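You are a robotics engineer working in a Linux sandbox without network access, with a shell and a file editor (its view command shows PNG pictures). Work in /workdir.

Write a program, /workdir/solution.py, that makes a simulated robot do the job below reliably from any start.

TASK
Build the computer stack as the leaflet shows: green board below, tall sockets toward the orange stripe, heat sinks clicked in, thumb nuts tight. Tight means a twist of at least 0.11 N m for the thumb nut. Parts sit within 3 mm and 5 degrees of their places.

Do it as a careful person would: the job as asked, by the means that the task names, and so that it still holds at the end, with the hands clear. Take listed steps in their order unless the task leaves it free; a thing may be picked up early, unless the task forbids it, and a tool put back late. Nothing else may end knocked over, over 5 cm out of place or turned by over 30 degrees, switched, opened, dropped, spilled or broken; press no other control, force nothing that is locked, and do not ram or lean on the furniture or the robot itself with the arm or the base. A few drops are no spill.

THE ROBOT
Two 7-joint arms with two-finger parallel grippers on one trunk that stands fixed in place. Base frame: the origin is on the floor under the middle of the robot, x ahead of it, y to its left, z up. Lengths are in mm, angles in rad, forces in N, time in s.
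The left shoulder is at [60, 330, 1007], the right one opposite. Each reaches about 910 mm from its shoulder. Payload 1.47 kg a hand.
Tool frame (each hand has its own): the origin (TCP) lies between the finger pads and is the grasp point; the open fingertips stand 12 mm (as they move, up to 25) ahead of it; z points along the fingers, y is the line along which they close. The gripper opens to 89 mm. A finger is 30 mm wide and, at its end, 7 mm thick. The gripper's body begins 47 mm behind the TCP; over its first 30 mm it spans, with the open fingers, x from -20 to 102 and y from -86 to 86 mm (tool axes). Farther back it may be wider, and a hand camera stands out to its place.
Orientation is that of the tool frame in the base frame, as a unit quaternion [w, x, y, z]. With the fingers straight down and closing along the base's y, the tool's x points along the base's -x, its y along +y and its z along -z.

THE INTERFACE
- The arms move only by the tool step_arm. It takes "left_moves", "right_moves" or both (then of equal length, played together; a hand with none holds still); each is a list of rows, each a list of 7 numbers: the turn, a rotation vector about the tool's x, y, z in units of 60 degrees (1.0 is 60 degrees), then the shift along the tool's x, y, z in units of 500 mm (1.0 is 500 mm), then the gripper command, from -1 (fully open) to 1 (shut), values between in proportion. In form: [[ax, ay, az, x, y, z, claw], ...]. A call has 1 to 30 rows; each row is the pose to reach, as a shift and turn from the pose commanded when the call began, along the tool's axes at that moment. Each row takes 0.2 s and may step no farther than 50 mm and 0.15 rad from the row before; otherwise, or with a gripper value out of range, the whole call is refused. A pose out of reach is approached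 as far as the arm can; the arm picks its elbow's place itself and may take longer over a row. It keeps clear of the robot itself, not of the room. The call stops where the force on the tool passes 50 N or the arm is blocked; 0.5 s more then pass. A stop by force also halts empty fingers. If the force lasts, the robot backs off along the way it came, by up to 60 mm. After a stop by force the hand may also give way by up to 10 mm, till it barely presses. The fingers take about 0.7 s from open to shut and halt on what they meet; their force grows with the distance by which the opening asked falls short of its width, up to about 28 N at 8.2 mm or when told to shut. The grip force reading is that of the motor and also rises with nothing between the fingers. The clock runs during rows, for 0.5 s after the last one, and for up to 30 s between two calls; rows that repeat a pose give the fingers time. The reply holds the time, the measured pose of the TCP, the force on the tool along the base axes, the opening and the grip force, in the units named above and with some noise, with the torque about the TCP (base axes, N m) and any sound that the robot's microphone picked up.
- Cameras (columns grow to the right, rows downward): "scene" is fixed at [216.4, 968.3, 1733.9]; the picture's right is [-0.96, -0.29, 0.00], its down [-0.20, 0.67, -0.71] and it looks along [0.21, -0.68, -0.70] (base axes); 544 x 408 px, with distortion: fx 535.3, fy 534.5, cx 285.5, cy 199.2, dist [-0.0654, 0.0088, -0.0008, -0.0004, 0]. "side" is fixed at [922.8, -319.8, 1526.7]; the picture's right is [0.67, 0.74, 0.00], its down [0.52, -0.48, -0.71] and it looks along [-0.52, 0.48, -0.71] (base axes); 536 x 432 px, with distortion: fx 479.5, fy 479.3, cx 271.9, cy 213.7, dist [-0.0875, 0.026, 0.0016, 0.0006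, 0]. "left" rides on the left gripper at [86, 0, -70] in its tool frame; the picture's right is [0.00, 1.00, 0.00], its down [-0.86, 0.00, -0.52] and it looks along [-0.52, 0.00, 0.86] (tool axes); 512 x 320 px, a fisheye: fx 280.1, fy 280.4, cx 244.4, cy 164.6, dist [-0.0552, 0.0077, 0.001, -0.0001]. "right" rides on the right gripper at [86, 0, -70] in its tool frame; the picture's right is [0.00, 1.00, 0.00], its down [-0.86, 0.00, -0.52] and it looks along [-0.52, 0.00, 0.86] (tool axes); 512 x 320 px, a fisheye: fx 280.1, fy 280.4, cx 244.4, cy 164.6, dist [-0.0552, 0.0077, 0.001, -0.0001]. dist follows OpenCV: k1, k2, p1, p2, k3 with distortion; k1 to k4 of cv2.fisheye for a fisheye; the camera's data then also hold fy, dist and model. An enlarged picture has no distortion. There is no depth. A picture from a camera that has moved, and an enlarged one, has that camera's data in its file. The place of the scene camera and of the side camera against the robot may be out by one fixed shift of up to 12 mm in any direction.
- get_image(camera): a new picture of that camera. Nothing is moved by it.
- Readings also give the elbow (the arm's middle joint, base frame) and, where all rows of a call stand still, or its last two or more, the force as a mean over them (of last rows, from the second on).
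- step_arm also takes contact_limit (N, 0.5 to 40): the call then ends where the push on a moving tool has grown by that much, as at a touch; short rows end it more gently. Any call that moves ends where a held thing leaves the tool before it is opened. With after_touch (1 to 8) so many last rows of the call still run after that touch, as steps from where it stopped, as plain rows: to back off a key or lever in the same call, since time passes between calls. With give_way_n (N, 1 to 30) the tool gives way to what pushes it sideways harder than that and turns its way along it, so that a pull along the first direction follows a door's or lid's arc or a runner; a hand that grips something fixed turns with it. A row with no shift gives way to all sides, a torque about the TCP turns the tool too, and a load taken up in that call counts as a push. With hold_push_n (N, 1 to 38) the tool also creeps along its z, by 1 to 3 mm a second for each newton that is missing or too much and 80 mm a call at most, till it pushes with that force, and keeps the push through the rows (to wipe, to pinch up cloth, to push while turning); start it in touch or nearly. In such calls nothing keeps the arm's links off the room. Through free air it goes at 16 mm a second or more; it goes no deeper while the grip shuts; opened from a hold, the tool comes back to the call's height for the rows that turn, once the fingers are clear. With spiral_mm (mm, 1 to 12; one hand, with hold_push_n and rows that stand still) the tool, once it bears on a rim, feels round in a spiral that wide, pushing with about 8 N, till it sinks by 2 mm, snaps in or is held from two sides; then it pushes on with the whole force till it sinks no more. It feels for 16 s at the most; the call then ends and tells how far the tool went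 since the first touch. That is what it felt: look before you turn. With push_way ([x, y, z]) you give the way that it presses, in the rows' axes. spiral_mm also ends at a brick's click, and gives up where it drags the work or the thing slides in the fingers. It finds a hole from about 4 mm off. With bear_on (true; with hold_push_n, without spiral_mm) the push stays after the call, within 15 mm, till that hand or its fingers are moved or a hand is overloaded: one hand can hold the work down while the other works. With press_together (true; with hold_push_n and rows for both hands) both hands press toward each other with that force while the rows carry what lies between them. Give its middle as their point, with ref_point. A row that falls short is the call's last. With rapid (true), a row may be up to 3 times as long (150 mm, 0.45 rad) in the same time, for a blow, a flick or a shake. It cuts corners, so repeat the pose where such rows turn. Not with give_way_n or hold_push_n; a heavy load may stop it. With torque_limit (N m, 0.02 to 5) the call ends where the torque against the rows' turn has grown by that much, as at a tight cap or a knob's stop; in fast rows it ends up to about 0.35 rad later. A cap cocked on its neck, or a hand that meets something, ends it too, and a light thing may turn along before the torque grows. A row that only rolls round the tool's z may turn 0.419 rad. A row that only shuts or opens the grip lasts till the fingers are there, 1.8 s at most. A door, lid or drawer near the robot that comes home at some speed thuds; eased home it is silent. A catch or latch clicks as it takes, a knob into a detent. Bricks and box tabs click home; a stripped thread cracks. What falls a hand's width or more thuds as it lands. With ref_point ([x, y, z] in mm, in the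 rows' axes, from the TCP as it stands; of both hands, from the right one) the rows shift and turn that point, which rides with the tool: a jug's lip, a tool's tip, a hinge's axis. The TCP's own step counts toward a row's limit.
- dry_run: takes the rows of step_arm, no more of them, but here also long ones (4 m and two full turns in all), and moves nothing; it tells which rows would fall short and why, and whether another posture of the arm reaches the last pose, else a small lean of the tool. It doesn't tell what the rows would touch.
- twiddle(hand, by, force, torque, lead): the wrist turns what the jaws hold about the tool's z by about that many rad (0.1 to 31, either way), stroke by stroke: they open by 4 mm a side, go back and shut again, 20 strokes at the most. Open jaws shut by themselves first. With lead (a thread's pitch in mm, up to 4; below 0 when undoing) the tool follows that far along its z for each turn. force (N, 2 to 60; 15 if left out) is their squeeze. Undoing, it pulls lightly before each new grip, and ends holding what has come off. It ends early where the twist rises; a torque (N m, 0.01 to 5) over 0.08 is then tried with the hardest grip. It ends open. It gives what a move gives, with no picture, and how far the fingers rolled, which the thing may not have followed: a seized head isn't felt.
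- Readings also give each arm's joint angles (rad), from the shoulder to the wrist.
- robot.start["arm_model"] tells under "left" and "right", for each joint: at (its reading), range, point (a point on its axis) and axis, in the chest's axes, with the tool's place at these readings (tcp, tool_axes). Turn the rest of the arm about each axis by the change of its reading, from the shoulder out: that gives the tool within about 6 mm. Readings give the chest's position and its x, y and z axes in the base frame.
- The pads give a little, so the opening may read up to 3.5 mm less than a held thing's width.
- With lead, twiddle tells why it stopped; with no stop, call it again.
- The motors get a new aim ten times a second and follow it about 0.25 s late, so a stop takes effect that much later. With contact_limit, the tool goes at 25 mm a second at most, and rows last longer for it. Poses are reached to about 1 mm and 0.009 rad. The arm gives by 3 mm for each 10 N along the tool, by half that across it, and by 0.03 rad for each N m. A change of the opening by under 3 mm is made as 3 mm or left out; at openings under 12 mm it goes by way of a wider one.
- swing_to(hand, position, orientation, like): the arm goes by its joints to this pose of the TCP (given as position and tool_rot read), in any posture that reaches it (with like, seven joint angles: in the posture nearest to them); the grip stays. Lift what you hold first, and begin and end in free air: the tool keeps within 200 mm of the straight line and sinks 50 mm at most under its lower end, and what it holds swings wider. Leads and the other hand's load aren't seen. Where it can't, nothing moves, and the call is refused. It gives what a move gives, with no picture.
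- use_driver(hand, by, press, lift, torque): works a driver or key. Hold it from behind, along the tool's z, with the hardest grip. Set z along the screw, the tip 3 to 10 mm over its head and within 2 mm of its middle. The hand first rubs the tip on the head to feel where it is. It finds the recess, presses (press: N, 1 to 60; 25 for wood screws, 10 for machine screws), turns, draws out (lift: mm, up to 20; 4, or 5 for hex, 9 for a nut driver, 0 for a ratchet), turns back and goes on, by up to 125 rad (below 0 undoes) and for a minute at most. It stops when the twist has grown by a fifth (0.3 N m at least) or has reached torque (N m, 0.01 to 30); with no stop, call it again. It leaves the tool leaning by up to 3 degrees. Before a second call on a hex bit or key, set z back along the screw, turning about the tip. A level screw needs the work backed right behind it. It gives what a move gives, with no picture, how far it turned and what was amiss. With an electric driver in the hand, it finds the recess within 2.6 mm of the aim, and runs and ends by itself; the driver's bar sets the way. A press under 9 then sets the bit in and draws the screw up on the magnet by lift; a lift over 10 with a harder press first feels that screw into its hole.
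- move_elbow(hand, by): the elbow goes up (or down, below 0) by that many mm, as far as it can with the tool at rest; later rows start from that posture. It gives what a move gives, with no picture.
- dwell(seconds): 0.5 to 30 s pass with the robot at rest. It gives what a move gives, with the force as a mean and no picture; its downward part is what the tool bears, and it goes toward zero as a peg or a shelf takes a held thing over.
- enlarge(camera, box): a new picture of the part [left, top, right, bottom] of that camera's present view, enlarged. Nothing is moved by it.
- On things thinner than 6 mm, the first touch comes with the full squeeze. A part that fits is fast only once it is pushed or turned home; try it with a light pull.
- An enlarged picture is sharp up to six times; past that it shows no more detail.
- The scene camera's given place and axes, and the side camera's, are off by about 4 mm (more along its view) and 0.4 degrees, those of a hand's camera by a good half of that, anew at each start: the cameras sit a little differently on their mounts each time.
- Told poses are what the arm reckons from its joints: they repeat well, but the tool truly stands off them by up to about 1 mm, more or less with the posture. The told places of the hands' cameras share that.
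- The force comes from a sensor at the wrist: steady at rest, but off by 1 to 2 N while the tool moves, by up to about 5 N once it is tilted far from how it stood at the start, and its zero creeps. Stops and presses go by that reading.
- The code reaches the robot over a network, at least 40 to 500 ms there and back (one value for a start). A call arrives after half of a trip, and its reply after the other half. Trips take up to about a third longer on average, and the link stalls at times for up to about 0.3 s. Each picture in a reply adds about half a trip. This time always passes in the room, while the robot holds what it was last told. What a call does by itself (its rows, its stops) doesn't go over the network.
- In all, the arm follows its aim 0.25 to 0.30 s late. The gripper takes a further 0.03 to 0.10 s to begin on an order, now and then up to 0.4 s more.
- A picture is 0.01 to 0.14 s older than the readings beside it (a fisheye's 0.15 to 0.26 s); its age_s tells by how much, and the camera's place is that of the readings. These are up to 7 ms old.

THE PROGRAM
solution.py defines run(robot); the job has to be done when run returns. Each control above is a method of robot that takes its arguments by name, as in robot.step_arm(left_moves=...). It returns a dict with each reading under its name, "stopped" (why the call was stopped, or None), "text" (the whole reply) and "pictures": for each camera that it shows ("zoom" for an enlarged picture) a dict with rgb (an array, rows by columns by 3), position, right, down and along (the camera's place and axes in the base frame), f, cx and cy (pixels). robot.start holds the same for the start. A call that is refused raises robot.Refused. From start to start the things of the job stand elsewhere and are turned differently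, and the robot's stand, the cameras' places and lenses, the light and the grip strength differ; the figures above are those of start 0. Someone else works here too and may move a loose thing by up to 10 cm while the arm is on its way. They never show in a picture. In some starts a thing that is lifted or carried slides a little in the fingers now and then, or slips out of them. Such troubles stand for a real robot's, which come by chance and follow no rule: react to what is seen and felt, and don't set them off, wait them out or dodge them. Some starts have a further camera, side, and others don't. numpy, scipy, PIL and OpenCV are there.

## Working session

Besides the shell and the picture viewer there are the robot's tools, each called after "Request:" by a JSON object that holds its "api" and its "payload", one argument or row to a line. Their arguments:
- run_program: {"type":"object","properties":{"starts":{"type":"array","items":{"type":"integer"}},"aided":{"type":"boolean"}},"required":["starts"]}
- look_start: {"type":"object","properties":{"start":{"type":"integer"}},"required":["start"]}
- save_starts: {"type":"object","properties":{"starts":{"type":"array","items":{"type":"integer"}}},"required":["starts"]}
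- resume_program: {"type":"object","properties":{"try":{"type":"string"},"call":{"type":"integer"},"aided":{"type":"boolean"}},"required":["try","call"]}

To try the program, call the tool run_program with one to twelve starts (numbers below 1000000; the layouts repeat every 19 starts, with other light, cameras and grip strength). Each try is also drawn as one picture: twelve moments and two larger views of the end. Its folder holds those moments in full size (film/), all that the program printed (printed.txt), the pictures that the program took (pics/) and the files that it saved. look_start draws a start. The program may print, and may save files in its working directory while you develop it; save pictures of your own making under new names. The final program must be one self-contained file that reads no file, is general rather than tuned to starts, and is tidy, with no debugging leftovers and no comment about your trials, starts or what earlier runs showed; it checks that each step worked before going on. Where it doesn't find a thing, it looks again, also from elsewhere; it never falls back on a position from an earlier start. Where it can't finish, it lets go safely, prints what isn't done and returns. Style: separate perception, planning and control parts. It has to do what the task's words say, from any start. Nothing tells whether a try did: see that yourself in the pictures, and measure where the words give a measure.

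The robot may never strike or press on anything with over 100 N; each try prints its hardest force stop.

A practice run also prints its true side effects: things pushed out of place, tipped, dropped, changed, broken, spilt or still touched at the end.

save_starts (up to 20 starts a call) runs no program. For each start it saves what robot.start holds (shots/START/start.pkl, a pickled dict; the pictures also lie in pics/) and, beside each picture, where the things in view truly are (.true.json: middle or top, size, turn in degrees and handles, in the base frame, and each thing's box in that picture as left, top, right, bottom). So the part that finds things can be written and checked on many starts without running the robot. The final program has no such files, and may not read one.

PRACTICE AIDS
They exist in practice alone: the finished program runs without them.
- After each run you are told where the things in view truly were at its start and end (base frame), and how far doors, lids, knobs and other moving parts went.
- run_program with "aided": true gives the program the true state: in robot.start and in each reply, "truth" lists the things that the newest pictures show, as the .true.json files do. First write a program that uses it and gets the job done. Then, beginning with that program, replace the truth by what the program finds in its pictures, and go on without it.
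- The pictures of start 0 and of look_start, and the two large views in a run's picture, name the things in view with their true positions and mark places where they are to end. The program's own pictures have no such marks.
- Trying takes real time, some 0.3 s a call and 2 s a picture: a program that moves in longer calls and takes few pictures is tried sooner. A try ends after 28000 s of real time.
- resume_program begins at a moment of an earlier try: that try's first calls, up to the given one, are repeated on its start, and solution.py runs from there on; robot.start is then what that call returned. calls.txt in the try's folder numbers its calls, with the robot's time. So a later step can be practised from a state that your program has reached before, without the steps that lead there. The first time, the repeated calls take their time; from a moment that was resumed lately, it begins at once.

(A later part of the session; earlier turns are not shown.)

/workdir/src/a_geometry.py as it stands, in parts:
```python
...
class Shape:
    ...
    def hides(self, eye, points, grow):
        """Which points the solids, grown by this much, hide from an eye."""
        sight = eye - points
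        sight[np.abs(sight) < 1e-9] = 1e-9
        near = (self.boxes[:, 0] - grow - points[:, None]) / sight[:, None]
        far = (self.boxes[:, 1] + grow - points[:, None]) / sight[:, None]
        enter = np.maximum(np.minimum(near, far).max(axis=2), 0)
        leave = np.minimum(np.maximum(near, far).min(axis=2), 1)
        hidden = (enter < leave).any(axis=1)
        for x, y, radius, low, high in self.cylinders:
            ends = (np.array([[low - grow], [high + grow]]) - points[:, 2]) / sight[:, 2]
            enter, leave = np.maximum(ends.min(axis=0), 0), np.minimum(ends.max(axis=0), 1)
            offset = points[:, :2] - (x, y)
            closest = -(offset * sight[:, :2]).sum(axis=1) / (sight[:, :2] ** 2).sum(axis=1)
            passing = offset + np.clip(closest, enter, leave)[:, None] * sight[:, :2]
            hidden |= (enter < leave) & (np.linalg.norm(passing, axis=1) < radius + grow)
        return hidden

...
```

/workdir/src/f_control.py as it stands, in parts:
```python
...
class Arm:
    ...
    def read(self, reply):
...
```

```bash
cd /workdir; cat src/c_picture.py src/e_planning.py src/f_control.py
```

```text
# ======================================================================================
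# Perception: pictures, and the poses of known shapes in them
# ======================================================================================

class Picture:
    """A picture with its camera; `mount` corrects the told pose of the camera."""

    def __init__(self, data, mount=np.eye(4)):
        self.rgb = np.ascontiguousarray(data["rgb"])
        self.height, self.width = self.rgb.shape[:2]
        axes = np.stack([data["right"], data["down"], data["along"]], axis=1)
        self.told = make_pose(data["position"], Rotation.from_matrix(axes).as_rotvec())
        self.pose = self.told @ mount
        self.focal = np.array([data["f"], data.get("fy", data["f"])], float)
        self.centre = np.array([data["cx"], data["cy"]], float) - 0.5
        self.model, self.dist = data.get("model"), data.get("dist")
        self.smooth = cv2.GaussianBlur(np.sqrt(self.rgb.astype(np.float32) + 4) * 16, (0, 0), 0.9)

    @property
    def eye(self):
        return self.pose[:3, 3]

    def project(self, points, pose=None):
        """Pixels of points given in the base frame."""
        local = apply(inverse(self.pose if pose is None else pose), points)
        flat = local[..., :2] / np.maximum(local[..., 2:], 1e-3)
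        square = (flat ** 2).sum(axis=-1, keepdims=True)
        if self.model == "fisheye":
            radius = np.sqrt(square) + 1e-9
            angle = np.arctan(radius)
            flat = flat / radius * angle * np.polyval([*self.dist[::-1], 1], angle ** 2)
        elif self.model == "radial":
            k1, k2, p1, p2, k3 = self.dist
            near = np.minimum(square, 1.5)
            skew = 2 * flat.prod(axis=-1, keepdims=True) * (p1, p2)
            skew += (square + 2 * flat ** 2) * (p2, p1)
            flat = flat * np.polyval([k3, k2, k1, 1], near) + skew * (square < 1.5)
        return flat * self.focal + self.centre

    def inside(self, pixels, margin=2):
        limit = (self.width - 1 - margin, self.height - 1 - margin)
        return ((pixels >= margin) & (pixels <= limit)).all(axis=-1)

    def sample(self, image, pixels):
        pixels = np.clip(pixels, -10, 5000).astype(np.float32)
        return cv2.remap(image, pixels[..., 0], pixels[..., 1], cv2.INTER_LINEAR,
                         borderMode=cv2.BORDER_REPLICATE)

    def colours(self, points):
        return self.sample(self.rgb, self.project(points)[None])[0].astype(float)

    def grain(self, point):
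        """The size of a pixel at a point."""
        return np.linalg.norm(point - self.eye) / self.focal[0]

    def drop(self, points, height):
        """Where the lines of sight through points meet a level plane."""
        sight = points - self.eye
        return self.eye + sight * ((height - self.eye[2]) / sight[..., 2:])


class Plan:
    """A picture redrawn as a square of a level plane seen from above; rows run along y."""

    def __init__(self, picture, middle, radius, height, cell):
        steps = np.arange(-int(radius / cell), int(radius / cell) + 1) * cell
        self.xs, self.ys, self.cell = middle[0] + steps, middle[1] + steps, cell
        x, y = np.meshgrid(self.xs, self.ys)
        self.pixels = picture.project(np.stack([x, y, np.full_like(x, height)], axis=-1))
        self.seen = picture.inside(self.pixels)
        self.picture = picture

    def rgb(self):
        return self.picture.sample(self.picture.rgb, self.pixels) * self.seen[..., None]

    def place(self, column, row):
        return self.xs[0] + column * self.cell, self.ys[0] + row * self.cell

    def edge_field(self):
        """Edge directions as doubled angles, with a length that levels off at one."""
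        image = self.picture.sample(self.picture.smooth, self.pixels)
        image = cv2.GaussianBlur(image, (0, 0), 0.7)
        dx, dy = (cv2.Sobel(image, cv2.CV_32F, *order) / 8 for order in ((1, 0), (0, 1)))
        xx, xy, yy = (dx * dx).sum(axis=2), (dx * dy).sum(axis=2), (dy * dy).sum(axis=2)
        weight = self.seen / (xx + yy + 25.0)
        return np.dstack([(xx - yy) * weight, 2 * xy * weight]).astype(np.float32)


@dataclass
class Fit:
    """A pose found in pictures, with the share of the expected edges that are there."""
    pose: np.ndarray
    score: float
    mount: np.ndarray = None


def visible_edges(picture, shape, pose, hiders=()):
    """Points and tangents, in the shape's frame, of the edges that a picture should show."""
    eye = apply(inverse(pose), picture.eye)
    points, tangents = shape.facing(eye)
    keep = ~shape.hides(eye, points + 0.5 * unit(eye - points), -0.1)
    points, tangents = points[keep], tangents[keep]
    for other, where in hiders:
        into = inverse(where)
        keep = ~other.hides(apply(into, picture.eye), apply(into @ pose, points), 0.4)
        points, tangents = points[keep], tangents[keep]
    return points, tangents


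def search(picture, shape, pose, radius, turns=(0.0,), cell=1.0, hiders=(), count=1):
    """Slides and turns a shape on the level about a pose; gives the best matches."""
    low, high = shape.bounds()
    level = apply(pose, (0, 0, np.median(shape.edges[:, 0, 2])))[2]
    middle = picture.drop(apply(pose, (low + high) / 2), level)
    reach = max(np.linalg.norm(picture.drop(apply(pose, shape.corners()), level) - middle, axis=1))
    half = int(min(reach, 150) / cell) + 2
    plan = Plan(picture, middle, (half + int(radius / cell) + 0.5) * cell, level, cell)
    edges = plan.edge_field()
    scores = []
    for turn in turns:
        turned = make_pose(pose[:3, 3], (0, 0, turn)) @ make_pose(turn=turn_of(pose))
        points, tangents = visible_edges(picture, shape, turned, hiders)
        spots = picture.drop(apply(turned, points), level)
        ways = picture.drop(apply(turned, points + 0.1 * tangents), level) - spots
        across = 2 * np.arctan2(ways[:, 1], ways[:, 0]) + np.pi
        cells = np.rint((spots - middle)[:, :2] / cell).astype(int).clip(-half, half) + half
        kernel = np.zeros((2 * half + 1, 2 * half + 1, 2), np.float32)
        np.add.at(kernel, (cells[:, 1], cells[:, 0]), np.stack([np.cos(across), np.sin(across)], 1))
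        scores.append(cv2.matchTemplate(edges, kernel, cv2.TM_CCORR) / max(len(points), 10))
    scores, fits = np.array(scores), []
    for _ in range(count):
        index, row, column = np.unravel_index(scores.argmax(), scores.shape)
        offset = (np.array([column, row]) - scores.shape[1] // 2) * cell
        found = make_pose(pose[:3, 3] + (*offset, 0), (0, 0, turns[index]))
        fits.append(Fit(found @ make_pose(turn=turn_of(pose)), float(scores.max())))
        apart = int(min(high[:2] - low[:2]) * 0.8 / cell)
        scores[:, max(row - apart, 0):row + apart + 1, max(column - apart, 0):column + apart + 1] = -1
    return fits


def nearest_edges(picture, pixels, normals, reach):
    """Looks along each normal for a strong, near edge; gives its offset and its weight."""
    offsets = np.arange(-int(reach) - 2, int(reach) + 3, dtype=float)
    line = pixels[:, None] + offsets[:, None] * normals[:, None]
    sideways = normals[:, None, ::-1] * (-1, 1)
    profile = sum(picture.sample(picture.smooth, line + k * sideways) for k in (-1.5, 0, 1.5)) / 3
    slope = np.linalg.norm(profile[:, 2:] - profile[:, :-2], axis=2) / 2
    before, here, after = slope[:, :-2], slope[:, 1:-1], slope[:, 2:]
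    peak = (here >= before) & (here > after) & (here > 1.5)
    where = offsets[2:-2] + (before - after) / np.minimum(2 * (before - 2 * here + after), -1e-6)
    strength = peak * here / (here + 5.0)
    best = (strength * np.exp(-(where / reach) ** 2)).argmax(axis=1)
    rows = np.arange(len(pixels))
    return where[rows, best] * peak[rows, best], strength[rows, best]


def fit_pose(pictures, shape, guess, slack, hiders=(), reach=2.5, mount_slack=None):
    """Pulls a shape's edges onto those of the pictures.

    `slack` is the expected error of the guess along and about the shape's own axes. With
    `mount_slack` the camera's pose on the hand is fitted too.
    """
    spread = np.array([*slack, *(mount_slack or ())], float)
    nudges = np.where(np.arange(len(spread)) % 6 < 3, 1e-2, 1e-4)
    values = np.zeros(len(spread))

    def poses(v):
        return guess @ make_pose(v[:3], v[3:6]), make_pose(*v[6:].reshape(-1, 3))

    def pixels_of(picture, points, v):
        pose, mount = poses(v)
        return picture.project(apply(pose, points), picture.pose @ mount)

    for span in np.geomspace(reach, 0.5, 7):
        normal, pull, hits = np.diag(spread ** -2), -values / spread ** 2, []
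        for picture in pictures:
            points, tangents = visible_edges(picture, shape, poses(values)[0], hiders)
            pixels = pixels_of(picture, points, values)
            ways = pixels_of(picture, points + 0.1 * tangents, values) - pixels
            grain = picture.grain(guess[:3, 3])
            keep = picture.inside(pixels, 4) & (np.linalg.norm(ways, axis=1) * grain > 0.02)
            if keep.sum() < 8:
                continue
            points, pixels, normals = points[keep], pixels[keep], unit(ways[keep])[:, ::-1] * (-1, 1)
            window = max(span / grain, 2.0)
            errors, strength = nearest_edges(picture, pixels, normals, window)
            slopes = np.stack([
                ((pixels_of(picture, points, values + nudge) - pixels) * normals).sum(axis=1) / size
                for nudge, size in zip(np.diag(nudges), nudges)], axis=1)
            weights = strength / (1 + (2.5 * errors / window) ** 2) / (window * 0.75) ** 2
            normal += slopes.T @ (slopes * weights[:, None])
            pull += slopes.T @ (errors * weights)
            hits.append((strength > 0.3) & (np.abs(errors) < max(0.35 / grain, 1.0)))
        if not hits:
            return Fit(guess, 0.0, np.eye(4))
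        values += np.linalg.solve(normal, pull)
    return Fit(poses(values)[0], float(np.concatenate(hits).mean()), poses(values)[1])


# ======================================================================================
# Planning
# ======================================================================================

def tool_down(x, y, z, heading, lean=0.0):
    """The tool with its fingers down and its camera toward `heading`.

    A positive lean lifts the camera's side of the hand.
    """
    return flat_pose(x, y, z, heading) @ make_pose(turn=(0, -lean, 0)) @ make_pose(turn=(np.pi, 0, 0))


class ArmModel:
    """What an arm can reach and how far its wrist can turn."""

    def __init__(self, start, side):
        model = start["arm_model"][side]
        axes = np.array(start["chest axes"], float)
        points = np.array(model["point"]) @ axes + start["chest position"]
        tcp = np.array(model["tcp"]) @ axes + start["chest position"]
        forward = np.array(model["tool_axes"][2]) @ axes
        self.shoulder = points[1]
        self.length = np.linalg.norm(np.diff(points[[1, 3, 5]], axis=0), axis=1).sum()
        self.hand_length = (tcp - points[5]) @ forward
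        self.hand_offset = np.linalg.norm(np.cross(tcp - points[5], forward))
        self.roll_sign = np.sign(np.array(model["axis"][6]) @ axes @ forward)
        self.roll_limit = model["range"][6][1]

    def spare_reach(self, tool):
        """How much farther the arm could stretch at this pose."""
        wrist = tool[:3, 3] - self.hand_length * tool[:3, 2] - self.shoulder
        along = wrist @ tool[:3, 2]
        across = np.linalg.norm(wrist - along * tool[:3, 2]) - self.hand_offset
        return self.length - np.hypot(along, across)

    def roll(self, tool):
        """The last joint's angle at this pose, with the elbow straight above the arm's line."""
        wrist = tool[:3, 3] - self.hand_length * tool[:3, 2] - self.shoulder
        forearm = unit(wrist * (1, 1, 0)) * 0.9 - (0, 0, 0.3)
        local = forearm @ tool[:3, :3]
        return -self.roll_sign * np.arctan2(local[1], local[0])

    def path(self, tool, joints, target, stride):
        """Poses along the straight line; the roll goes round the way that is not barred."""
        step = inverse(tool) @ target
        axis = np.cross((0, 0, 1), step[:3, 2])
        swing = unit(axis) * np.arctan2(np.linalg.norm(axis), step[2, 2])
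        twist = yaw_of(make_pose(turn=-swing) @ step)
        if abs(twist) > 0.3:
            end = self.roll(target) + wrap(joints[6] - self.roll(tool)) * 0.5
            wanted = self.roll_sign * (end - joints[6])
            twist += 2 * np.pi * np.round((wanted - twist) / (2 * np.pi))
        count = int(max(np.linalg.norm(step[:3, 3]) / stride,
                        np.hypot(np.linalg.norm(swing), twist) / 0.14)) + 1
        return [tool @ make_pose(step[:3, 3] * share, swing * share)
                @ make_pose(turn=(0, 0, twist * share))
                for share in np.arange(1, count + 1) / count]


# ======================================================================================
# Control: one arm with its gripper and camera
# ======================================================================================

class Trouble(Exception):
    """A step did not work."""


class Arm:
    def __init__(self, robot, side):
        self.robot, self.side = robot, side
        self.claw = -1.0
        self.read(robot.start)
        self.model = ArmModel(robot.start, side)
        self.lens = Picture(robot.start["pictures"][side])
        self.camera = inverse(self.tool) @ self.lens.told
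        self.mount = np.eye(4)
        self.calibrated = False

    def read(self, reply):
        w, x, y, z = reply[f"{self.side}_tool_rot"]
        self.tool = make_pose(reply[f"{self.side}_position"],
                              Rotation.from_quat([x, y, z, w]).as_rotvec())
        self.opening = reply[f"{self.side}_width"]
        self.force = np.array(reply[f"{self.side}_ft_force"])
        self.torque = np.array(reply[f"{self.side}_torque"])
        self.joints = np.array(reply[f"{self.side}_joint angles"])
        self.reply = reply
        return reply

    def call(self, control, **arguments):
        return self.read(getattr(self.robot, control)(**arguments))

    def play(self, poses, **options):
        """Runs through poses given in the base frame; tells why it stopped, if it did."""
        steps = [inverse(self.tool) @ pose for pose in poses]
        rows = [[*(turn_of(step) / (np.pi / 3)), *(step[:3, 3] / 500), self.claw] for step in steps]
        moves = {f"{self.side}_moves": np.array(rows).tolist()}
        stop = self.call("step_arm", **moves, **options)["stopped"]
        LOG(self, 'play', len(rows), options, stop)
        return stop

    def move(self, target, stride=35.0, **options):
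        """Goes in a straight line, turning the way that the wrist allows."""
        poses = self.model.path(self.tool, self.joints, target, stride)
        for first in range(0, len(poses), 18):
            chunk = poses[first:first + 18]
            if first + 18 >= len(poses) and not options:
                chunk = chunk + [target]
            stop = self.play(chunk, **options)
            if stop:
                return stop
        return None

    def settle(self, target, points=((0, 0, 0),), tolerance=0.4, tries=5):
        """Corrects the pose until these points of the tool are in place, seen from above."""
        for _ in range(tries):
            error = apply(self.tool, points) - apply(target, points)
            if np.linalg.norm(error[:, :2], axis=1).max() < tolerance and abs(error[0, 2]) < 1:
                return
            self.move(target)

    def open_to(self, opening):
        self.claw = float(np.clip(1 - 2 * opening / FULL_OPENING, -1, 1))
        self.play([self.tool] * 2)

    def shut(self):
        self.claw = 1.0
        self.play([self.tool] * 3)

    def hand(self):
        return hand_shape(self.opening), self.tool

    def look(self):
        return Picture(self.robot.get_image(camera=self.side)["pictures"][self.side], self.mount)

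    def look_at(self, points):
        """An enlarged picture that holds these points, as far as they are in view."""
        pixels = self.lens.project(points, self.tool @ self.camera @ self.mount)
        return enlarged(self.robot, self.side, self.lens, pixels, self.mount)


def enlarged(robot, camera, lens, pixels, mount=np.eye(4)):
    size = np.array([lens.width, lens.height])
    low = np.clip(np.floor(pixels.min(axis=0)), 0, size - 40)
    high = np.clip(np.ceil(pixels.max(axis=0)), low + 40, size)
    reply = robot.enlarge(camera=camera, box=[int(v) for v in (*low, *high)])
    return Picture(reply["pictures"]["zoom"], mount)
```

```bash
cd /workdir; cat dev/e5.py dev/lib.py dev/log.py dev/mont.py; ls runs/007_start0 runs/007_start0/film; cat shots/0/pics/000_scene.true.json | head -c 3000
```

```text
def run(robot):
    L,R=Arm(robot,'left'),Arm(robot,'right')
    base=flat_pose(432,106,740,np.radians(138))
    R.move(tool_down(350,-400,1050,np.pi/2))
    def calibrate(arm):
        pics=[]
        az=np.arctan2(*(base[:2,3]-arm.model.shoulder[:2])[::-1])
        for h,z,off,lean in ((2.2,860,10,0),(0,860,10,0),(-2.2,860,10,0),(-1.1,930,-60,-0.1),(1.1,860,-10,0.4)):
            h+=az
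            t=tool_down(432-off*np.cos(h),106-off*np.sin(h),z,h,lean)
            arm.move(t); print('roll',arm.joints[6],arm.model.roll(t),gap(arm.tool,t))
            pics.append(arm.look_at(apply(base,BASE.corners(5))))
        f=fit_pose(pics,BASE,base,[3,3,2,.003,.003,.03],reach=4,mount_slack=[3,3,3,.006,.006,.006])
        print(pp(f.pose),f.score,pp(f.mount)); arm.mount=f.mount
    calibrate(L)
    FL=[2,2,1,.004,.004,.03]
    def find(arm,shape,pose,hiders=(),slack=FL,name=''):
        p=arm.look_at(apply(pose,shape.corners(5)))
        f=fit_pose([p],shape,pose,slack,[arm.hand(),*hiders],reach=2); print('find',name,pp(f.pose),round(f.score,2)); return f.pose
    def level(p): return flat_pose(*p[:3,3],yaw_of(p))
    def up(arm,z=880): t=arm.tool.copy(); t[2,3]=max(z,t[2,3]); arm.move(t)
    def over(arm,t,z=880): up(arm,z); u=t.copy(); u[2,3]=z; arm.move(u); arm.move(t)
    def pick(arm,shape,pose,G,w,rnd=False):
        arm.open_to(w+12); over(arm,raised(pose@G,40))
        sl=[2,2,1,.002,.002,1e-4] if rnd else FL
        pose=level(find(arm,shape,pose,slack=sl))
        arm.move(pose@G,stride=10,contact_limit=5); arm.settle(pose@G)
        pose=find(arm,shape,pose,slack=sl)
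        f0=arm.force; arm.shut(); print('shut',arm.opening,arm.reply[arm.side+'_grasp_force'],arm.force-f0)
        held=inverse(arm.tool)@pose; print('held',pp(held))
        arm.move(raised(arm.tool,40),stride=8); print('lifted',arm.force)
        held=find(arm,shape,arm.tool@held,slack=[1,1,1,.02,.02,1e-4 if rnd else .02]); held=inverse(arm.tool)@held; print('held',pp(held))
        return held
    def place(arm,shape,held,seat_in_base,entry,placed,pts,rnd=False):
        nonlocal base
        over(arm,raised(base@seat_in_base,entry+25)@inverse(held))
        held=inverse(arm.tool)@find(arm,shape,arm.tool@held,slack=[1,1,1,.02,.02,1e-4 if rnd else .02]); print('held',pp(held))
        base=level(find(arm,BASE,base,[(shape,arm.tool@held)]+[(s,base@p) for s,p in placed],name='base'))
        seat=base@seat_in_base
        t=raised(seat,entry+2)@inverse(held); arm.move(t,stride=10); arm.settle(t,apply(held,pts))
        print('at entry',pp(inverse(seat)@arm.tool@held))
        arm.move(raised(seat,-2)@inverse(held),stride=2,contact_limit=6)
        print('down',pp(inverse(seat)@arm.tool@held))
        return seat
    def grasp(z,heading,w): return tool_down(0,0,z+fingertip(w),heading)
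    placed=[]
    def board(pose,z):
        G=grasp(-3,np.pi,58)
        held=pick(L,BOARD,pose,G,58)
        s=flat_pose(0,0,z)
        seat=place(L,BOARD,held,s,STUD_TOP-z,placed,[(*p,0) for p in STUDS])
        L.open_to(70); L.move(raised(L.tool,60),stride=15)
        b=find(L,BOARD,seat); print('board in base',pp(inverse(base)@b)); placed.append((BOARD,s)); return b
    def sink(pose,z,head):
        G=grasp(8,head,28)
        held=pick(L,SINK,pose,G,28)
        s=flat_pose(0,0,z+DIE_TOP,np.pi-head)
        seat=place(L,SINK,held,s,FRAME_TOP-DIE_TOP,placed,[(14,14,0),(-14,-14,0)])
        for F in (10,18,26):
            L.play([L.tool]*8,hold_push_n=F); print('push',pp(inverse(seat)@L.tool@held))
        L.move(raised(L.tool,7)); print(L.force)
        L.open_to(38); L.move(raised(L.tool,60),stride=15)
        b=find(L,SINK,seat,slack=[1,1,3,.03,.03,.03]); print('sink in base',pp(inverse(base)@b)); placed.append((SINK,s))
    board(flat_pose(387,251,757,np.radians(-92)),STANDOFF_TOP)
    sink(flat_pose(512,-11,740,np.radians(131)),STANDOFF_TOP,-np.pi/2)
    for xy,st in zip(((434,-23),(390,-31),(347,-38),(304,-46)),STUDS):
        G=grasp(19,np.radians(10),11)
        held=pick(L,SLEEVE,flat_pose(*xy,748),G,11,True)
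        s=flat_pose(*st,STANDOFF_TOP+BOARD_TOP,np.radians(-138))
        seat=place(L,SLEEVE,held,s,STUD_TOP-s[2,3],placed,[(0,0,0)],True)
        L.open_to(21); L.move(raised(L.tool,50),stride=15); placed.append((SLEEVE,s))
    Z=STANDOFF_TOP+BOARD_TOP+SLEEVE_HEIGHT
    board(flat_pose(487,248,757,np.radians(-92)),Z)
    sink(flat_pose(638,115,740,np.radians(-76)),Z,np.pi)
    for xy,st in zip(((442,-69),(398,-76)),STUDS):
        G=grasp(17,np.radians(10),19)
        held=pick(L,NUT,flat_pose(*xy,748),G,19,True)
        s=flat_pose(*st,Z+BOARD_TOP,np.radians(-138))
        seat=place(L,NUT,held,s,STUD_TOP-s[2,3],placed,[(0,0,0)],True)
        o=L.call('twiddle',hand='left',by=6.28,lead=0.8,torque=0.15); print(o['text'])
        print('nut',pp(inverse(seat)@L.tool@held))
        find(L,NUT,raised(seat,5),slack=[.5,.5,5,.01,.01,1e-4])
        for k in range(3):
            o=L.call('twiddle',hand='left',by=31,lead=0.8,torque=0.15); LOG(L,'twiddle',0,1,o['stopped'])
            print('nut',pp(inverse(seat)@L.tool@held),L.joints[6])
            find(L,NUT,L.tool@held,slack=[1,1,3,.01,.01,1e-4])
            if o['stopped']: break
        L.open_to(29); L.move(raised(L.tool,50),stride=15); placed.append((NUT,s))
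        find(L,BASE,base,[(s,base@p) for s,p in placed],name='base')
import glob, pickle, json, os
for _f in sorted(glob.glob('/workdir/src/*.py')):
    exec(compile(open(_f).read(),_f,'exec'))
np.set_printoptions(precision=2,suppress=True,linewidth=160)
def loadpic(path,mount=np.eye(4)):
    c=json.load(open(path+'.json')); c['rgb']=cv2.imread(path+'.png')[:,:,::-1].copy(); return Picture(c,mount)
def draw(pic,items,hiders=(),scale=1.5,text=None):
    im=cv2.resize(pic.rgb,None,fx=scale,fy=scale,interpolation=cv2.INTER_CUBIC)
    for shape,pose in items:
        p,t=visible_edges(pic,shape,pose,hiders)
        for u,v in (pic.project(apply(pose,p))+0.5)*scale-0.5:
            if abs(u)<4000 and abs(v)<4000: cv2.circle(im,(int(u*16),int(v*16)),12,(255,0,255),-1,cv2.LINE_AA,4)
    if text: cv2.putText(im,text,(4,14),0,0.5,(255,255,0),1)
    return im
def sheet(ims,cols,out='/tmp/m.png'):
    H=max(i.shape[0] for i in ims); W=max(i.shape[1] for i in ims); rows=-(-len(ims)//cols)
    M=np.zeros((rows*H,cols*W,3),np.uint8)
    for k,i in enumerate(ims): M[k//cols*H:k//cols*H+i.shape[0],k%cols*W:k%cols*W+i.shape[1]]=i
    cv2.imwrite(out,M[:,:,::-1])
def pp(pose): return '%s %s'%(pose[:3,3],np.degrees(Rotation.from_matrix(pose[:3,:3]).as_euler('xyz')))
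def truth(s):
    th={}
    for f in sorted(glob.glob(f'/workdir/shots/{s%19}/pics/*.true.json')):
        for t in json.load(open(f))['things']: th[(t['name'],tuple(t['centre']))]=t
    return list(th.values())
np.set_printoptions(precision=2,suppress=True,linewidth=200)
def pp(pose): return '%s %s'%(pose[:3,3],np.degrees(Rotation.from_matrix(pose[:3,:3]).as_euler('xyz')))
VERBOSE=True
def LOG(arm,what,n,opt,stop):
    if VERBOSE and (opt or stop):
        r=arm.reply
        extra={k:v for k,v in r.items() if not k.startswith(('left_','right_','chest','left joints','right joints')) and k not in('text','truth','pictures','stopped','t')}
        print('    ',r['t'],arm.side,what,n,opt,'z',arm.tool[:3,3],'F',arm.force,'T',arm.torque,'w',arm.opening,(stop or '')[:110],extra)
import sys, cv2, numpy as np
def mont(files, out, cols=3, rot=False, size=None):
    ims=[cv2.imread(f) for f in files]
    if rot: ims=[cv2.rotate(i,cv2.ROTATE_180) for i in ims]
    if size: ims=[cv2.resize(i,None,fx=size/max(i.shape[:2]),fy=size/max(i.shape[:2]),interpolation=cv2.INTER_AREA if size<512 else cv2.INTER_CUBIC) for i in ims]
    H=max(i.shape[0] for i in ims); W=max(i.shape[1] for i in ims)
    n=len(ims); rows=-(-n//cols)
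    M=np.zeros((rows*H,cols*W,3),np.uint8)
    for k,i in enumerate(ims):
        i=i.copy(); cv2.putText(i,files[k].split('/')[-1][:-4],(4,14),0,0.5,(0,255,255),1)
        M[k//cols*H:k//cols*H+i.shape[0],k%cols*W:k%cols*W+i.shape[1]]=i
    cv2.imwrite(out,M)
if __name__=='__main__':
    import argparse
    a=argparse.ArgumentParser(); a.add_argument('f',nargs='+'); a.add_argument('-c',type=int,default=3); a.add_argument('-r',action='store_true'); a.add_argument('-s',type=int); a.add_argument('-o',default='/tmp/m.png')
    a=a.parse_args(); mont(a.f,a.o,a.c,a.r,a.s)
runs/007_start0:
calls.txt
film
film.png
pics
printed.txt
solution.py

runs/007_start0/film:
00_0s.png
01_29s.png
02_52s.png
03_77s.png
04_101s.png
05_128s.png
06_153s.png
07_193s.png
08_242s.png
09_301s.png
10_380s.png
11_557s.png
{"time_s": 0.0, "things": [{"name": "stack base", "centre": [432.0, 106.0, 772.0], "size": [124.0, 92.0, 65.0], "yaw": 138.0, "tilt": 0, "foot_top_z": [740.0, 805.0], "box": [272, 205, 331, 260]}, {"name": "green circuit board", "centre": [387.0, 251.0, 765.0], "size": [89.0, 58.0, 16.0], "yaw": -92.0, "tilt": 0, "foot_top_z": [757.0, 773.0], "box": [285, 261, 321, 301]}, {"name": "purple circuit board", "centre": [487.0, 248.0, 765.0], "size": [89.0, 58.0, 16.0], "yaw": -92.0, "tilt": 0, "foot_top_z": [757.0, 773.0], "box": [243, 251, 279, 289]}, {"name": "brass sleeve", "centre": [304.0, -46.0, 763.0], "size": [11.0, 11.0, 30.0], "yaw": -80.0, "tilt": 0, "foot_top_z": [748.0, 778.0], "box": [363, 194, 368, 205]}, {"name": "brass sleeve", "centre": [347.0, -38.0, 763.0], "size": [11.0, 11.0, 30.0], "yaw": -80.0, "tilt": 0, "foot_top_z": [748.0, 778.0], "box": [345, 193, 350, 204]}, {"name": "brass sleeve", "centre": [390.0, -31.0, 763.0], "size": [11.0, 11.0, 30.0], "yaw": -80.0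, "tilt": 0, "foot_top_z": [748.0, 778.0], "box": [329, 191, 333, 203]}, {"name": "brass sleeve", "centre": [434.0, -23.0, 763.0], "size": [11.0, 11.0, 30.0], "yaw": -80.0, "tilt": 0, "foot_top_z": [748.0, 778.0], "box": [312, 190, 317, 201]}, {"name": "heat sink", "centre": [512.0, -11.0, 748.0], "size": [28.0, 28.0, 16.0], "yaw": 131.0, "tilt": 0, "foot_top_z": [740.0, 756.0], "box": [277, 191, 292, 204]}, {"name": "heat sink", "centre": [638.0, 115.0, 748.0], "size": [28.0, 28.0, 16.0], "yaw": -76.0, "tilt": 0, "foot_top_z": [740.0, 756.0], "box": [216, 214, 228, 226]}, {"name": "thumb nut", "centre": [311.0, -91.0, 760.0], "size": [19.0, 19.0, 24.0], "yaw": 100.0, "tilt": 0, "foot_top_z": [748.0, 772.0], "box": [362, 183, 370, 193]}, {"name": "thumb nut", "centre": [355.0, -84.0, 760.0], "size": [19.0, 19.0, 24.0], "yaw": 100.0, "tilt": 0, "foot_top_z": [748.0, 772.0], "box": [345, 182, 352, 192]}, {"name": "thumb nut", "centre": [398.0, -76.0, 760.0], "size": [19.0, 19.0, 24.0], "yaw": 100.0, "tilt": 0, "foot_top_z": [748.0, 772.0], "box": [329, 180, 336, 191]}, {"name": "thumb nut", "centre": [442.0, -69.0, 760.0], "size": [19.0, 19.0, 24.0], "yaw": 100.0, "tilt": 0, "foot_top_z": [748.0, 772.0], "box": [312, 179, 319, 189]}, {"name": "board rest", "centre": [437.0, 250.0, 748.0], "size": [80.0, 176.0, 17.0], "yaw": -92.0, "tilt": 0, "foot_top_z": [740.0, 757.0], "box": [240, 258, 324, 305]}, {"name": "peg holder", "centre": [373.0, -57.0, 748.0], "size": [84.0, 172.0, 16.0], "yaw": -80.0, "tilt": 0, "foot_top_z": [740.0, 756.0], "box": [305, 183, 372, 211]}, {"name": "stack leaflet", "centre": [796.0, 158.0, 873.0], "size": [420.0, 193.0, 265.0], "yaw": -97.0, "tilt": 0, "foot_top_z": [740.0, 1005.0], "box": [55, 86, 231, 295]}]}
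```

View /workdir/runs/007_start0/film.png

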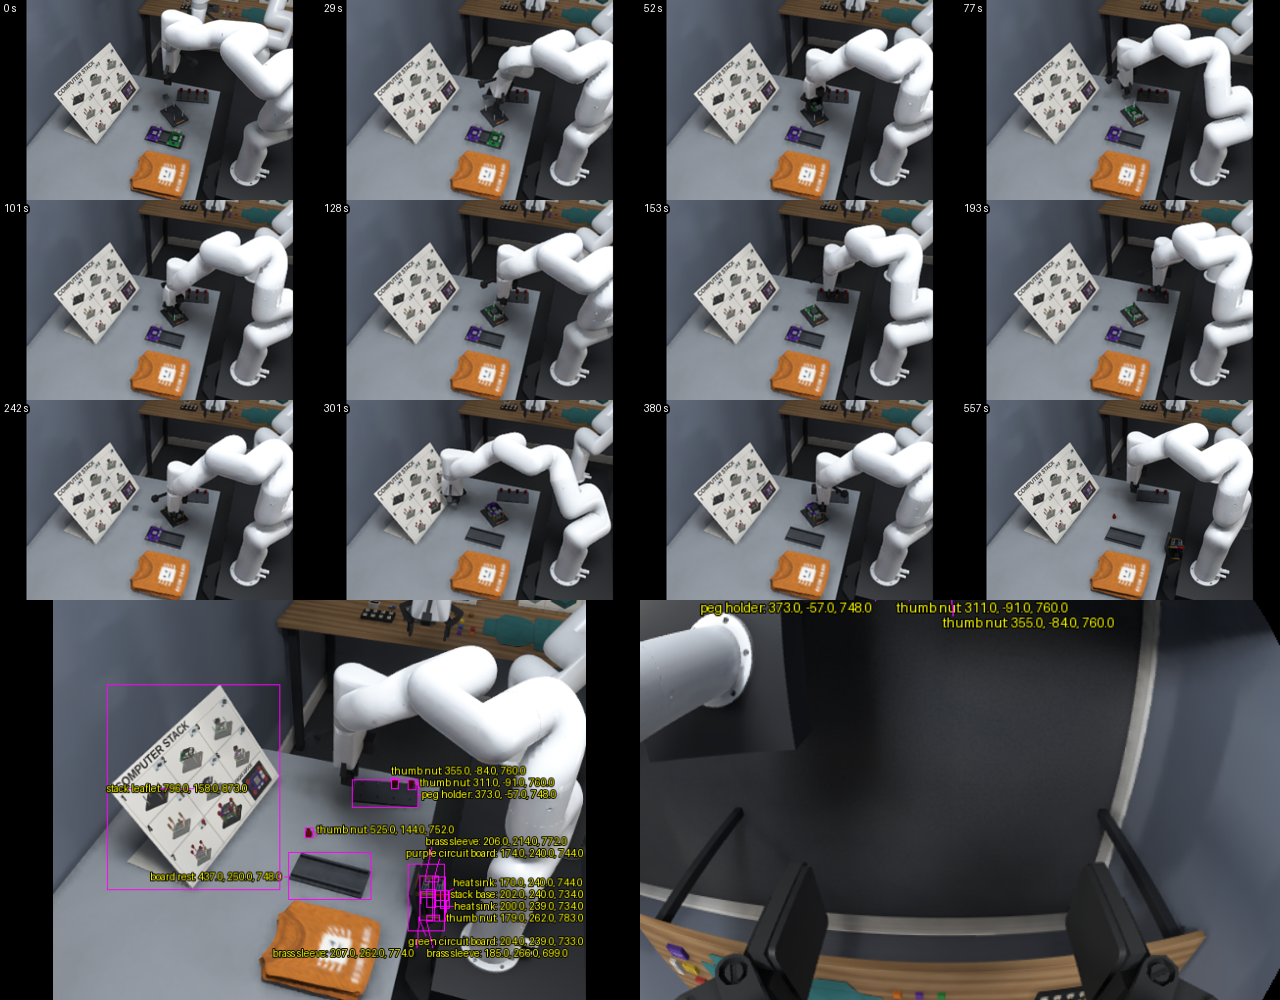

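```bash
cd /workdir; grep -n -i "twiddle\|nut\|rolled" runs/007_start0/printed.txt | cut -c1-420 | tail -30; tail -40 runs/007_start0/calls.txt | cut -c1-160; ls runs/007_start0/pics | tail -20
```

```text
181:fingers rolled: 6.283
183:nut [-0.1   0.54  4.1 ] [   0.14   -0.33 -179.89]
185:     450.4 left twiddle 0 1 z [385.9 114.2 838.4] F [ 0.2 -0.3  0. ] T [0.05 0.05 0.01] w 28.9  {'fingers rolled': 19.199, 'strokes': 7}
186:nut [-0.85  0.16  1.8 ] [  0.17  -0.12 159.8 ] -2.744
188:     505.7 left twiddle 0 1 z [385.8 114.3 837.2] F [-0.2 -0.3  0.2] T [ 0.06 -0.01  0.01] w 28.9 the twist at the wrist rose to the torque asked for {'fingers rolled': 11.484, 'strokes': 6}
189:nut [-1.36  0.67  0.6 ] [  -0.25    0.17 -133.52] -1.581
228:fingers rolled: 0.175
230:nut [ 0.27 -5.11 11.5 ] [ -0.88  -0.29 -10.55]
232:     552.4 left twiddle 0 1 z [444.2  57.1 848.2] F [-0.2 -0.5  0.1] T [ 0.09 -0.02  0.01] w 0.0 the jaws are shut, and hold nothing {'stops so far': '1, the hardest at 50 N', 'fingers rolled': 0.0, 'strokes': 0}
233:nut [-0.13 -5.11 12.  ] [ -0.88  -0.29 -10.55] 0.627
236 450.6 s enlarge
237 505.7 s twiddle
238 505.9 s enlarge
239 507.2 s step_arm
240 509.0 s step_arm
241 509.3 s enlarge
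242 510.6 s step_arm
243 511.9 s step_arm
244 516.3 s step_arm
245 517.7 s step_arm
246 518.0 s enlarge
247 520.5 s step_arm
248 521.8 s step_arm
249 523.0 s step_arm
250 524.2 s step_arm
251 525.4 s step_arm
252 526.6 s step_arm
253 526.9 s enlarge
254 528.8 s step_arm
255 531.0 s step_arm
256 531.3 s enlarge
257 532.8 s step_arm
258 534.8 s step_arm
259 536.0 s step_arm
260 536.3 s enlarge
261 536.7 s enlarge
262 538.5 s step_arm
263 539.7 s step_arm
264 540.9 s step_arm
265 542.1 s step_arm
266 543.3 s step_arm
267 544.5 s step_arm
268 546.2 s step_arm
269 549.6 s twiddle
270 549.9 s enlarge
271 552.4 s twiddle
272 552.6 s enlarge
273 554.4 s step_arm
274 556.2 s step_arm
275 556.5 s enlarge
279_zoom.json
279_zoom.png
282_zoom.json
282_zoom.png
287_zoom.json
287_zoom.png
294_zoom.json
294_zoom.png
297_zoom.json
297_zoom.png
302_zoom.json
302_zoom.png
303_zoom.json
303_zoom.png
312_zoom.json
312_zoom.png
314_zoom.json
314_zoom.png
317_zoom.json
317_zoom.png
```

```bash
cd /workdir; python dev/mont.py runs/007_start0/pics/{273,276,279,282,302,303,312,314}_zoom.png -c 4 -s 400 -r 2>&1 || ls runs/007_start0/pics | tail -32; sed -n 170,240p runs/007_start0/printed.txt | cut -c1-250 | grep -v "^left_\|^right_\|^chest"
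```

```text
fingers rolled: 6.283
strokes: 3
nut [-0.1   0.54  4.1 ] [   0.14   -0.33 -179.89]
find  [386.96 114.26 800.2 ] [0. 0. 0.] 0.0
     450.4 left twiddle 0 1 z [385.9 114.2 838.4] F [ 0.2 -0.3  0. ] T [0.05 0.05 0.01] w 28.9  {'fingers rolled': 19.199, 'strokes': 7}
nut [-0.85  0.16  1.8 ] [  0.17  -0.12 159.8 ] -2.744
find  [386.1  114.42 797.  ] [  0.17  -0.12 159.8 ] 0.0
     505.7 left twiddle 0 1 z [385.8 114.3 837.2] F [-0.2 -0.3  0.2] T [ 0.06 -0.01  0.01] w 28.9 the twist at the wrist rose to the torque asked for {'fingers rolled': 11.484, 'strokes': 6}
nut [-1.36  0.67  0.6 ] [  -0.25    0.17 -133.52] -1.581
find  [385.6  114.93 795.8 ] [  -0.25    0.17 -133.52] 0.0
find base [432. 106. 740.] [  0.   0. 138.] 0.0
find  [398. -76. 748.] [0. 0. 0.] 0.0
     520.5 left play 5 {'contact_limit': 5} z [397.5 -75.6 789.8] F [-0.1 -0.7  0.2] T [0.12 0.02 0.01] w 32.1  {}
find  [398. -76. 748.] [0. 0. 0.] 0.0
shut 18.9 28.7 [ 0.1  0.2 -0.1]
held [ 0.51 -0.6  41.  ] [-179.89   -0.01    9.98]
lifted [-0.1 -0.4  0.1]
find  [397.5 -76.1 788.3] [0. 0. 0.] 0.0
held [ 0.51 -0.6  41.  ] [-179.89   -0.01    9.98]
find  [445.2   62.18 829.8 ] [ 0.11  0.01 -0.23] 0.0
held [ 0.51 -0.6  41.  ] [-179.89   -0.01    9.98]
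find base [432. 106. 740.] [  0.   0. 138.] 0.0
at entry [-0.33 -0.49 11.3 ] [ 0.11  0.01 -0.11]
     546.2 left play 7 {'contact_limit': 6} z [445.1  61.2 845.3] F [-0.2  0.   0.6] T [0.05 0.   0.01] w 18.9 stopped in row 5 (left hand): the force on the tool changed by as much as was asked; the commanded pose now li {'stopped in row 5 (left han
down [ 0.68 -0.51  9.1 ] [-0.33 -0.15 -0.23]
t: 549.6
heard: thud, thud
stops so far: 1, the hardest at 50 N
stopped: the force on the tool passed its limit at 50 N (the readings are from after the stop); the commanded pose is now the measured one
fingers rolled: 0.175
strokes: 1
nut [ 0.27 -5.11 11.5 ] [ -0.88  -0.29 -10.55]
find  [444.92  62.07 800.2 ] [0. 0. 0.] 0.0
     552.4 left twiddle 0 1 z [444.2  57.1 848.2] F [-0.2 -0.5  0.1] T [ 0.09 -0.02  0.01] w 0.0 the jaws are shut, and hold nothing {'stops so far': '1, the hardest at 50 N', 'fingers rolled': 0.0, 'strokes': 0}
nut [-0.13 -5.11 12.  ] [ -0.88  -0.29 -10.55] 0.627
find  [444.79  56.96 807.2 ] [ -0.88  -0.29 -10.55] 0.0
find base [432. 106. 740.] [  0.   0. 138.] 0.0
```

View /tmp/m.png

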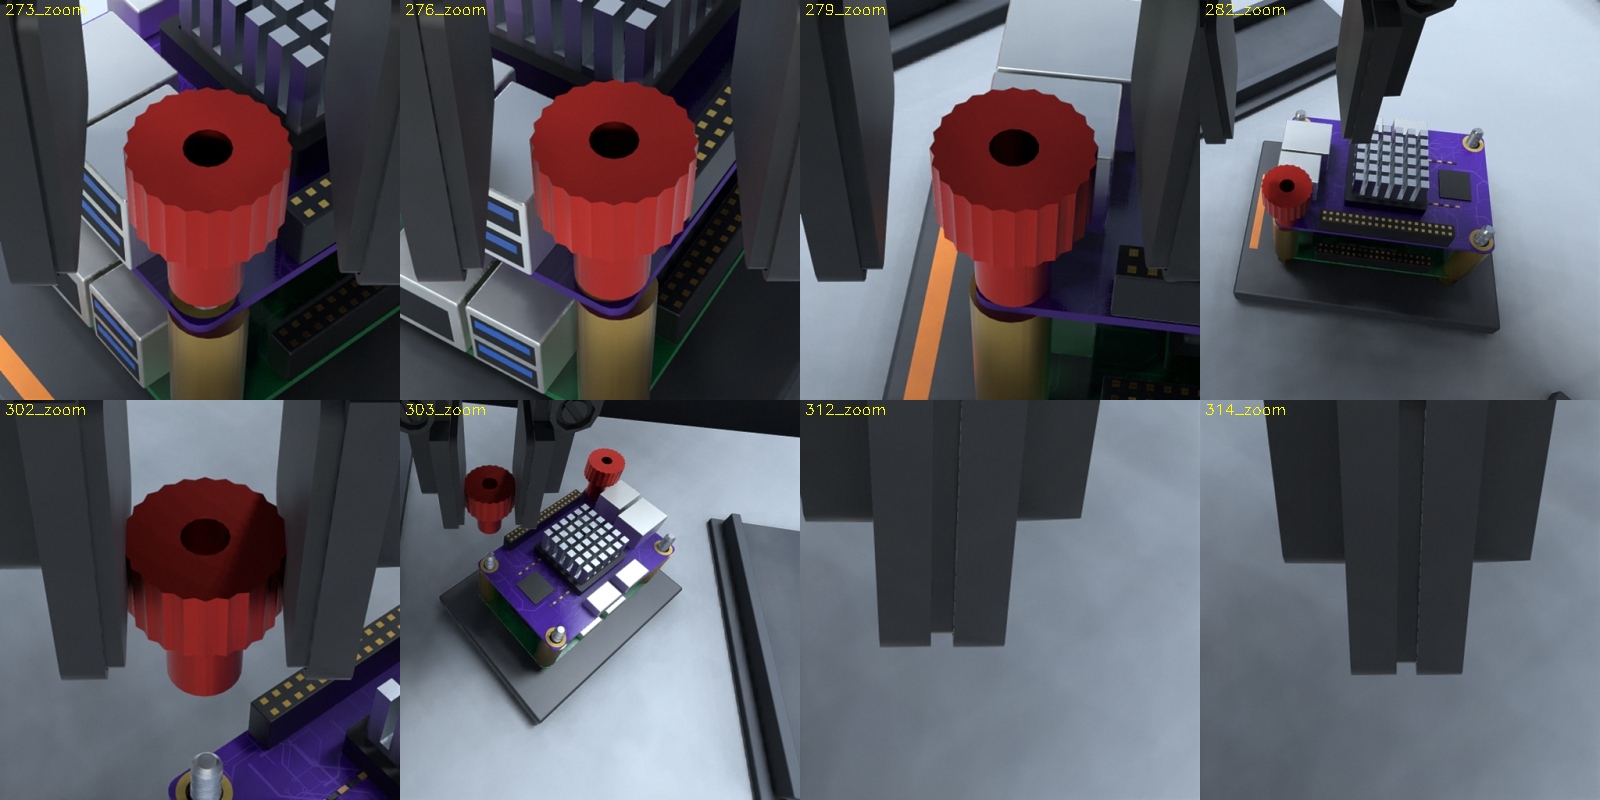

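```bash
cd /workdir; python - <<'E'
import re
s=open('src/a_geometry.py').read()
s=s.replace("""        leave = np.minimum(np.maximum(near, far).min(axis=2), 1)
        hidden = (enter < leave).any(axis=1)""","""        leave = np.maximum(near, far).min(axis=2)
        hidden = ((enter < leave) & (leave < 1)).any(axis=1)""")
open('src/a_geometry.py','w').write(s)
E
ls runs/007_start0/pics/*.png | xargs -n1 basename | tr '\n' ' '; cat runs/007_start0/pics/302_zoom.json; grep -n "^find\|^roll" runs/007_start0/printed.txt | wc -l;  grep -n "^find\|^roll" runs/007_start0/printed.txt | cut -c1-90
```

```text
000_left.png 000_right.png 000_scene.png 000_side.png 005_zoom.png 008_zoom.png 010_zoom.png 013_zoom.png 015_zoom.png 022_zoom.png 026_zoom.png 029_zoom.png 035_zoom.png 036_zoom.png 047_zoom.png 054_zoom.png 060_zoom.png 064_zoom.png 069_zoom.png 070_zoom.png 081_zoom.png 087_zoom.png 090_zoom.png 093_zoom.png 098_zoom.png 099_zoom.png 111_zoom.png 119_zoom.png 122_zoom.png 127_zoom.png 128_zoom.png 140_zoom.png 143_zoom.png 146_zoom.png 151_zoom.png 152_zoom.png 164_zoom.png 166_zoom.png 169_zoom.png 174_zoom.png 175_zoom.png 192_zoom.png 194_zoom.png 197_zoom.png 202_zoom.png 203_zoom.png 214_zoom.png 220_zoom.png 222_zoom.png 226_zoom.png 231_zoom.png 232_zoom.png 242_zoom.png 247_zoom.png 255_zoom.png 258_zoom.png 262_zoom.png 263_zoom.png 273_zoom.png 276_zoom.png 279_zoom.png 282_zoom.png 287_zoom.png 294_zoom.png 297_zoom.png 302_zoom.png 303_zoom.png 312_zoom.png 314_zoom.png 317_zoom.png {"position": [529.3, 76.2, 941.0], "right": [0.1707, -0.9853, 0.0002], "down": [-0.8441, -0.1461, 0.516], "along": [-0.5084, -0.0882, -0.8566], "f": 1376.7, "cx": 268.4, "cy": 27.7, "age_s": 0.244}66
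1:roll 2.204 2.2183711785659828 (np.float64(0.41735657198944737), np.float64(0.00286742859
2:roll -0.003 -6.837742836873153e-17 (np.float64(0.648704200191113), np.float64(0.00749429
3:roll -2.222 -2.2183711785659828 (np.float64(0.9983875864633794), np.float64(0.0031215558
4:roll -0.899 -0.9176123471570935 (np.float64(0.614042320197406), np.float64(0.00403524150
5:roll 1.695 1.442723678993834 (np.float64(0.43620303323854004), np.float64(0.004003540758
7:find  [387. 251. 757.] [  0.   0. -92.] 0.0
9:find  [387. 251. 757.] [  0.   0. -92.] 0.0
13:find  [387.4 251.4 796.9] [  0.   0. -92.] 0.0
15:find  [431.57 106.52 829.1 ] [  0.33   0.04 138.  ] 0.0
17:find base [432. 106. 740.] [  0.   0. 138.] 0.0
22:find  [432. 106. 762.] [  0.   0. 138.] 0.0
24:find  [512. -11. 740.] [  0.   0. 131.] 0.0
26:find  [512. -11. 740.] [  0.   0. 131.] 0.0
30:find  [512.02 -11.96 779.9 ] [  0.04   0.11 131.  ] 0.0
32:find  [432.16 106.72 793.7 ] [ 0.07 -0.19 47.94] 0.0
34:find base [432. 106. 740.] [  0.   0. 138.] 0.0
45:find  [432.  106.  765.3] [ 0.  0. 48.] 0.0
47:find  [434. -23. 748.] [0. 0. 0.] 0.0
49:find  [434. -23. 748.] [0. 0. 0.] 0.0
53:find  [434.28 -22.94 787.7 ] [0.34 0.03 0.  ] 0.0
55:find  [387.29 114.81 829.9 ] [ 0.01 -0.11  0.  ] 0.0
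57:find base [432. 106. 740.] [  0.   0. 138.] 0.0
62:find  [390. -31. 748.] [0. 0. 0.] 0.0
64:find  [390. -31. 748.] [0. 0. 0.] 0.0
68:find  [390.01 -30.69 788.  ] [-0.11 -0.01 -0.  ] 0.0
70:find  [444.53  62.02 829.8 ] [-0.24  0.09 -0.  ] 0.0
72:find base [432. 106. 740.] [  0.   0. 138.] 0.0
77:find  [347. -38. 748.] [0. 0. 0.] 0.0
79:find  [347. -38. 748.] [0. 0. 0.] 0.0
83:find  [346.8 -38.  788.1] [0. 0. 0.] 0.0
85:find  [477.2  97.6 829.7] [ 0.  0. -0.] 0.0
87:find base [432. 106. 740.] [  0.   0. 138.] 0.0
92:find  [304. -46. 748.] [0. 0. 0.] 0.0
94:find  [304. -46. 748.] [0. 0. 0.] 0.0
98:find  [303.9 -46.4 787.6] [0. 0. 0.] 0.0
100:find  [419.91 150.39 829.6 ] [-0.01  0.11  0.  ] 0.0
102:find base [432. 106. 740.] [  0.   0. 138.] 0.0
107:find  [487. 248. 757.] [  0.   0. -92.] 0.0
109:find  [487. 248. 757.] [  0.   0. -92.] 0.0
113:find  [487.5 247.5 797.4] [  0.   0. -92.] 0.0
115:find  [431.52 106.67 830.3 ] [  0.03   0.09 138.11] 0.0
117:find base [432. 106. 740.] [  0.   0. 138.] 0.0
121:find  [432.  106.  793.6] [  0.   0. 138.] 0.0
123:find  [638. 115. 740.] [  0.   0. -76.] 0.0
125:find  [638. 115. 740.] [  0.   0. -76.] 0.0
129:find  [638.2 114.3 779.5] [  0.   0. -76.] 0.0
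131:find  [431.98 106.22 825.8 ] [  0.11   0.04 138.15] 0.0
133:find base [432. 106. 740.] [  0.   0. 138.] 0.0
144:find  [432.  106.  796.9] [  0.   0. 138.] 0.0
146:find  [442. -69. 748.] [0. 0. 0.] 0.0
148:find  [442. -69. 748.] [0. 0. 0.] 0.0
152:find  [442.1 -69.3 788.7] [0. 0. 0.] 0.0
154:find  [387.3 114.5 829.4] [-0.  0. -0.] 0.0
156:find base [432. 106. 740.] [  0.   0. 138.] 0.0
184:find  [386.96 114.26 800.2 ] [0. 0. 0.] 0.0
187:find  [386.1  114.42 797.  ] [  0.17  -0.12 159.8 ] 0.0
190:find  [385.6  114.93 795.8 ] [  -0.25    0.17 -133.52] 0.0
191:find base [432. 106. 740.] [  0.   0. 138.] 0.0
192:find  [398. -76. 748.] [0. 0. 0.] 0.0
194:find  [398. -76. 748.] [0. 0. 0.] 0.0
198:find  [397.5 -76.1 788.3] [0. 0. 0.] 0.0
200:find  [445.2   62.18 829.8 ] [ 0.11  0.01 -0.23] 0.0
202:find base [432. 106. 740.] [  0.   0. 138.] 0.0
231:find  [444.92  62.07 800.2 ] [0. 0. 0.] 0.0
234:find  [444.79  56.96 807.2 ] [ -0.88  -0.29 -10.55] 0.0
235:find base [432. 106. 740.] [  0.   0. 138.] 0.0
```

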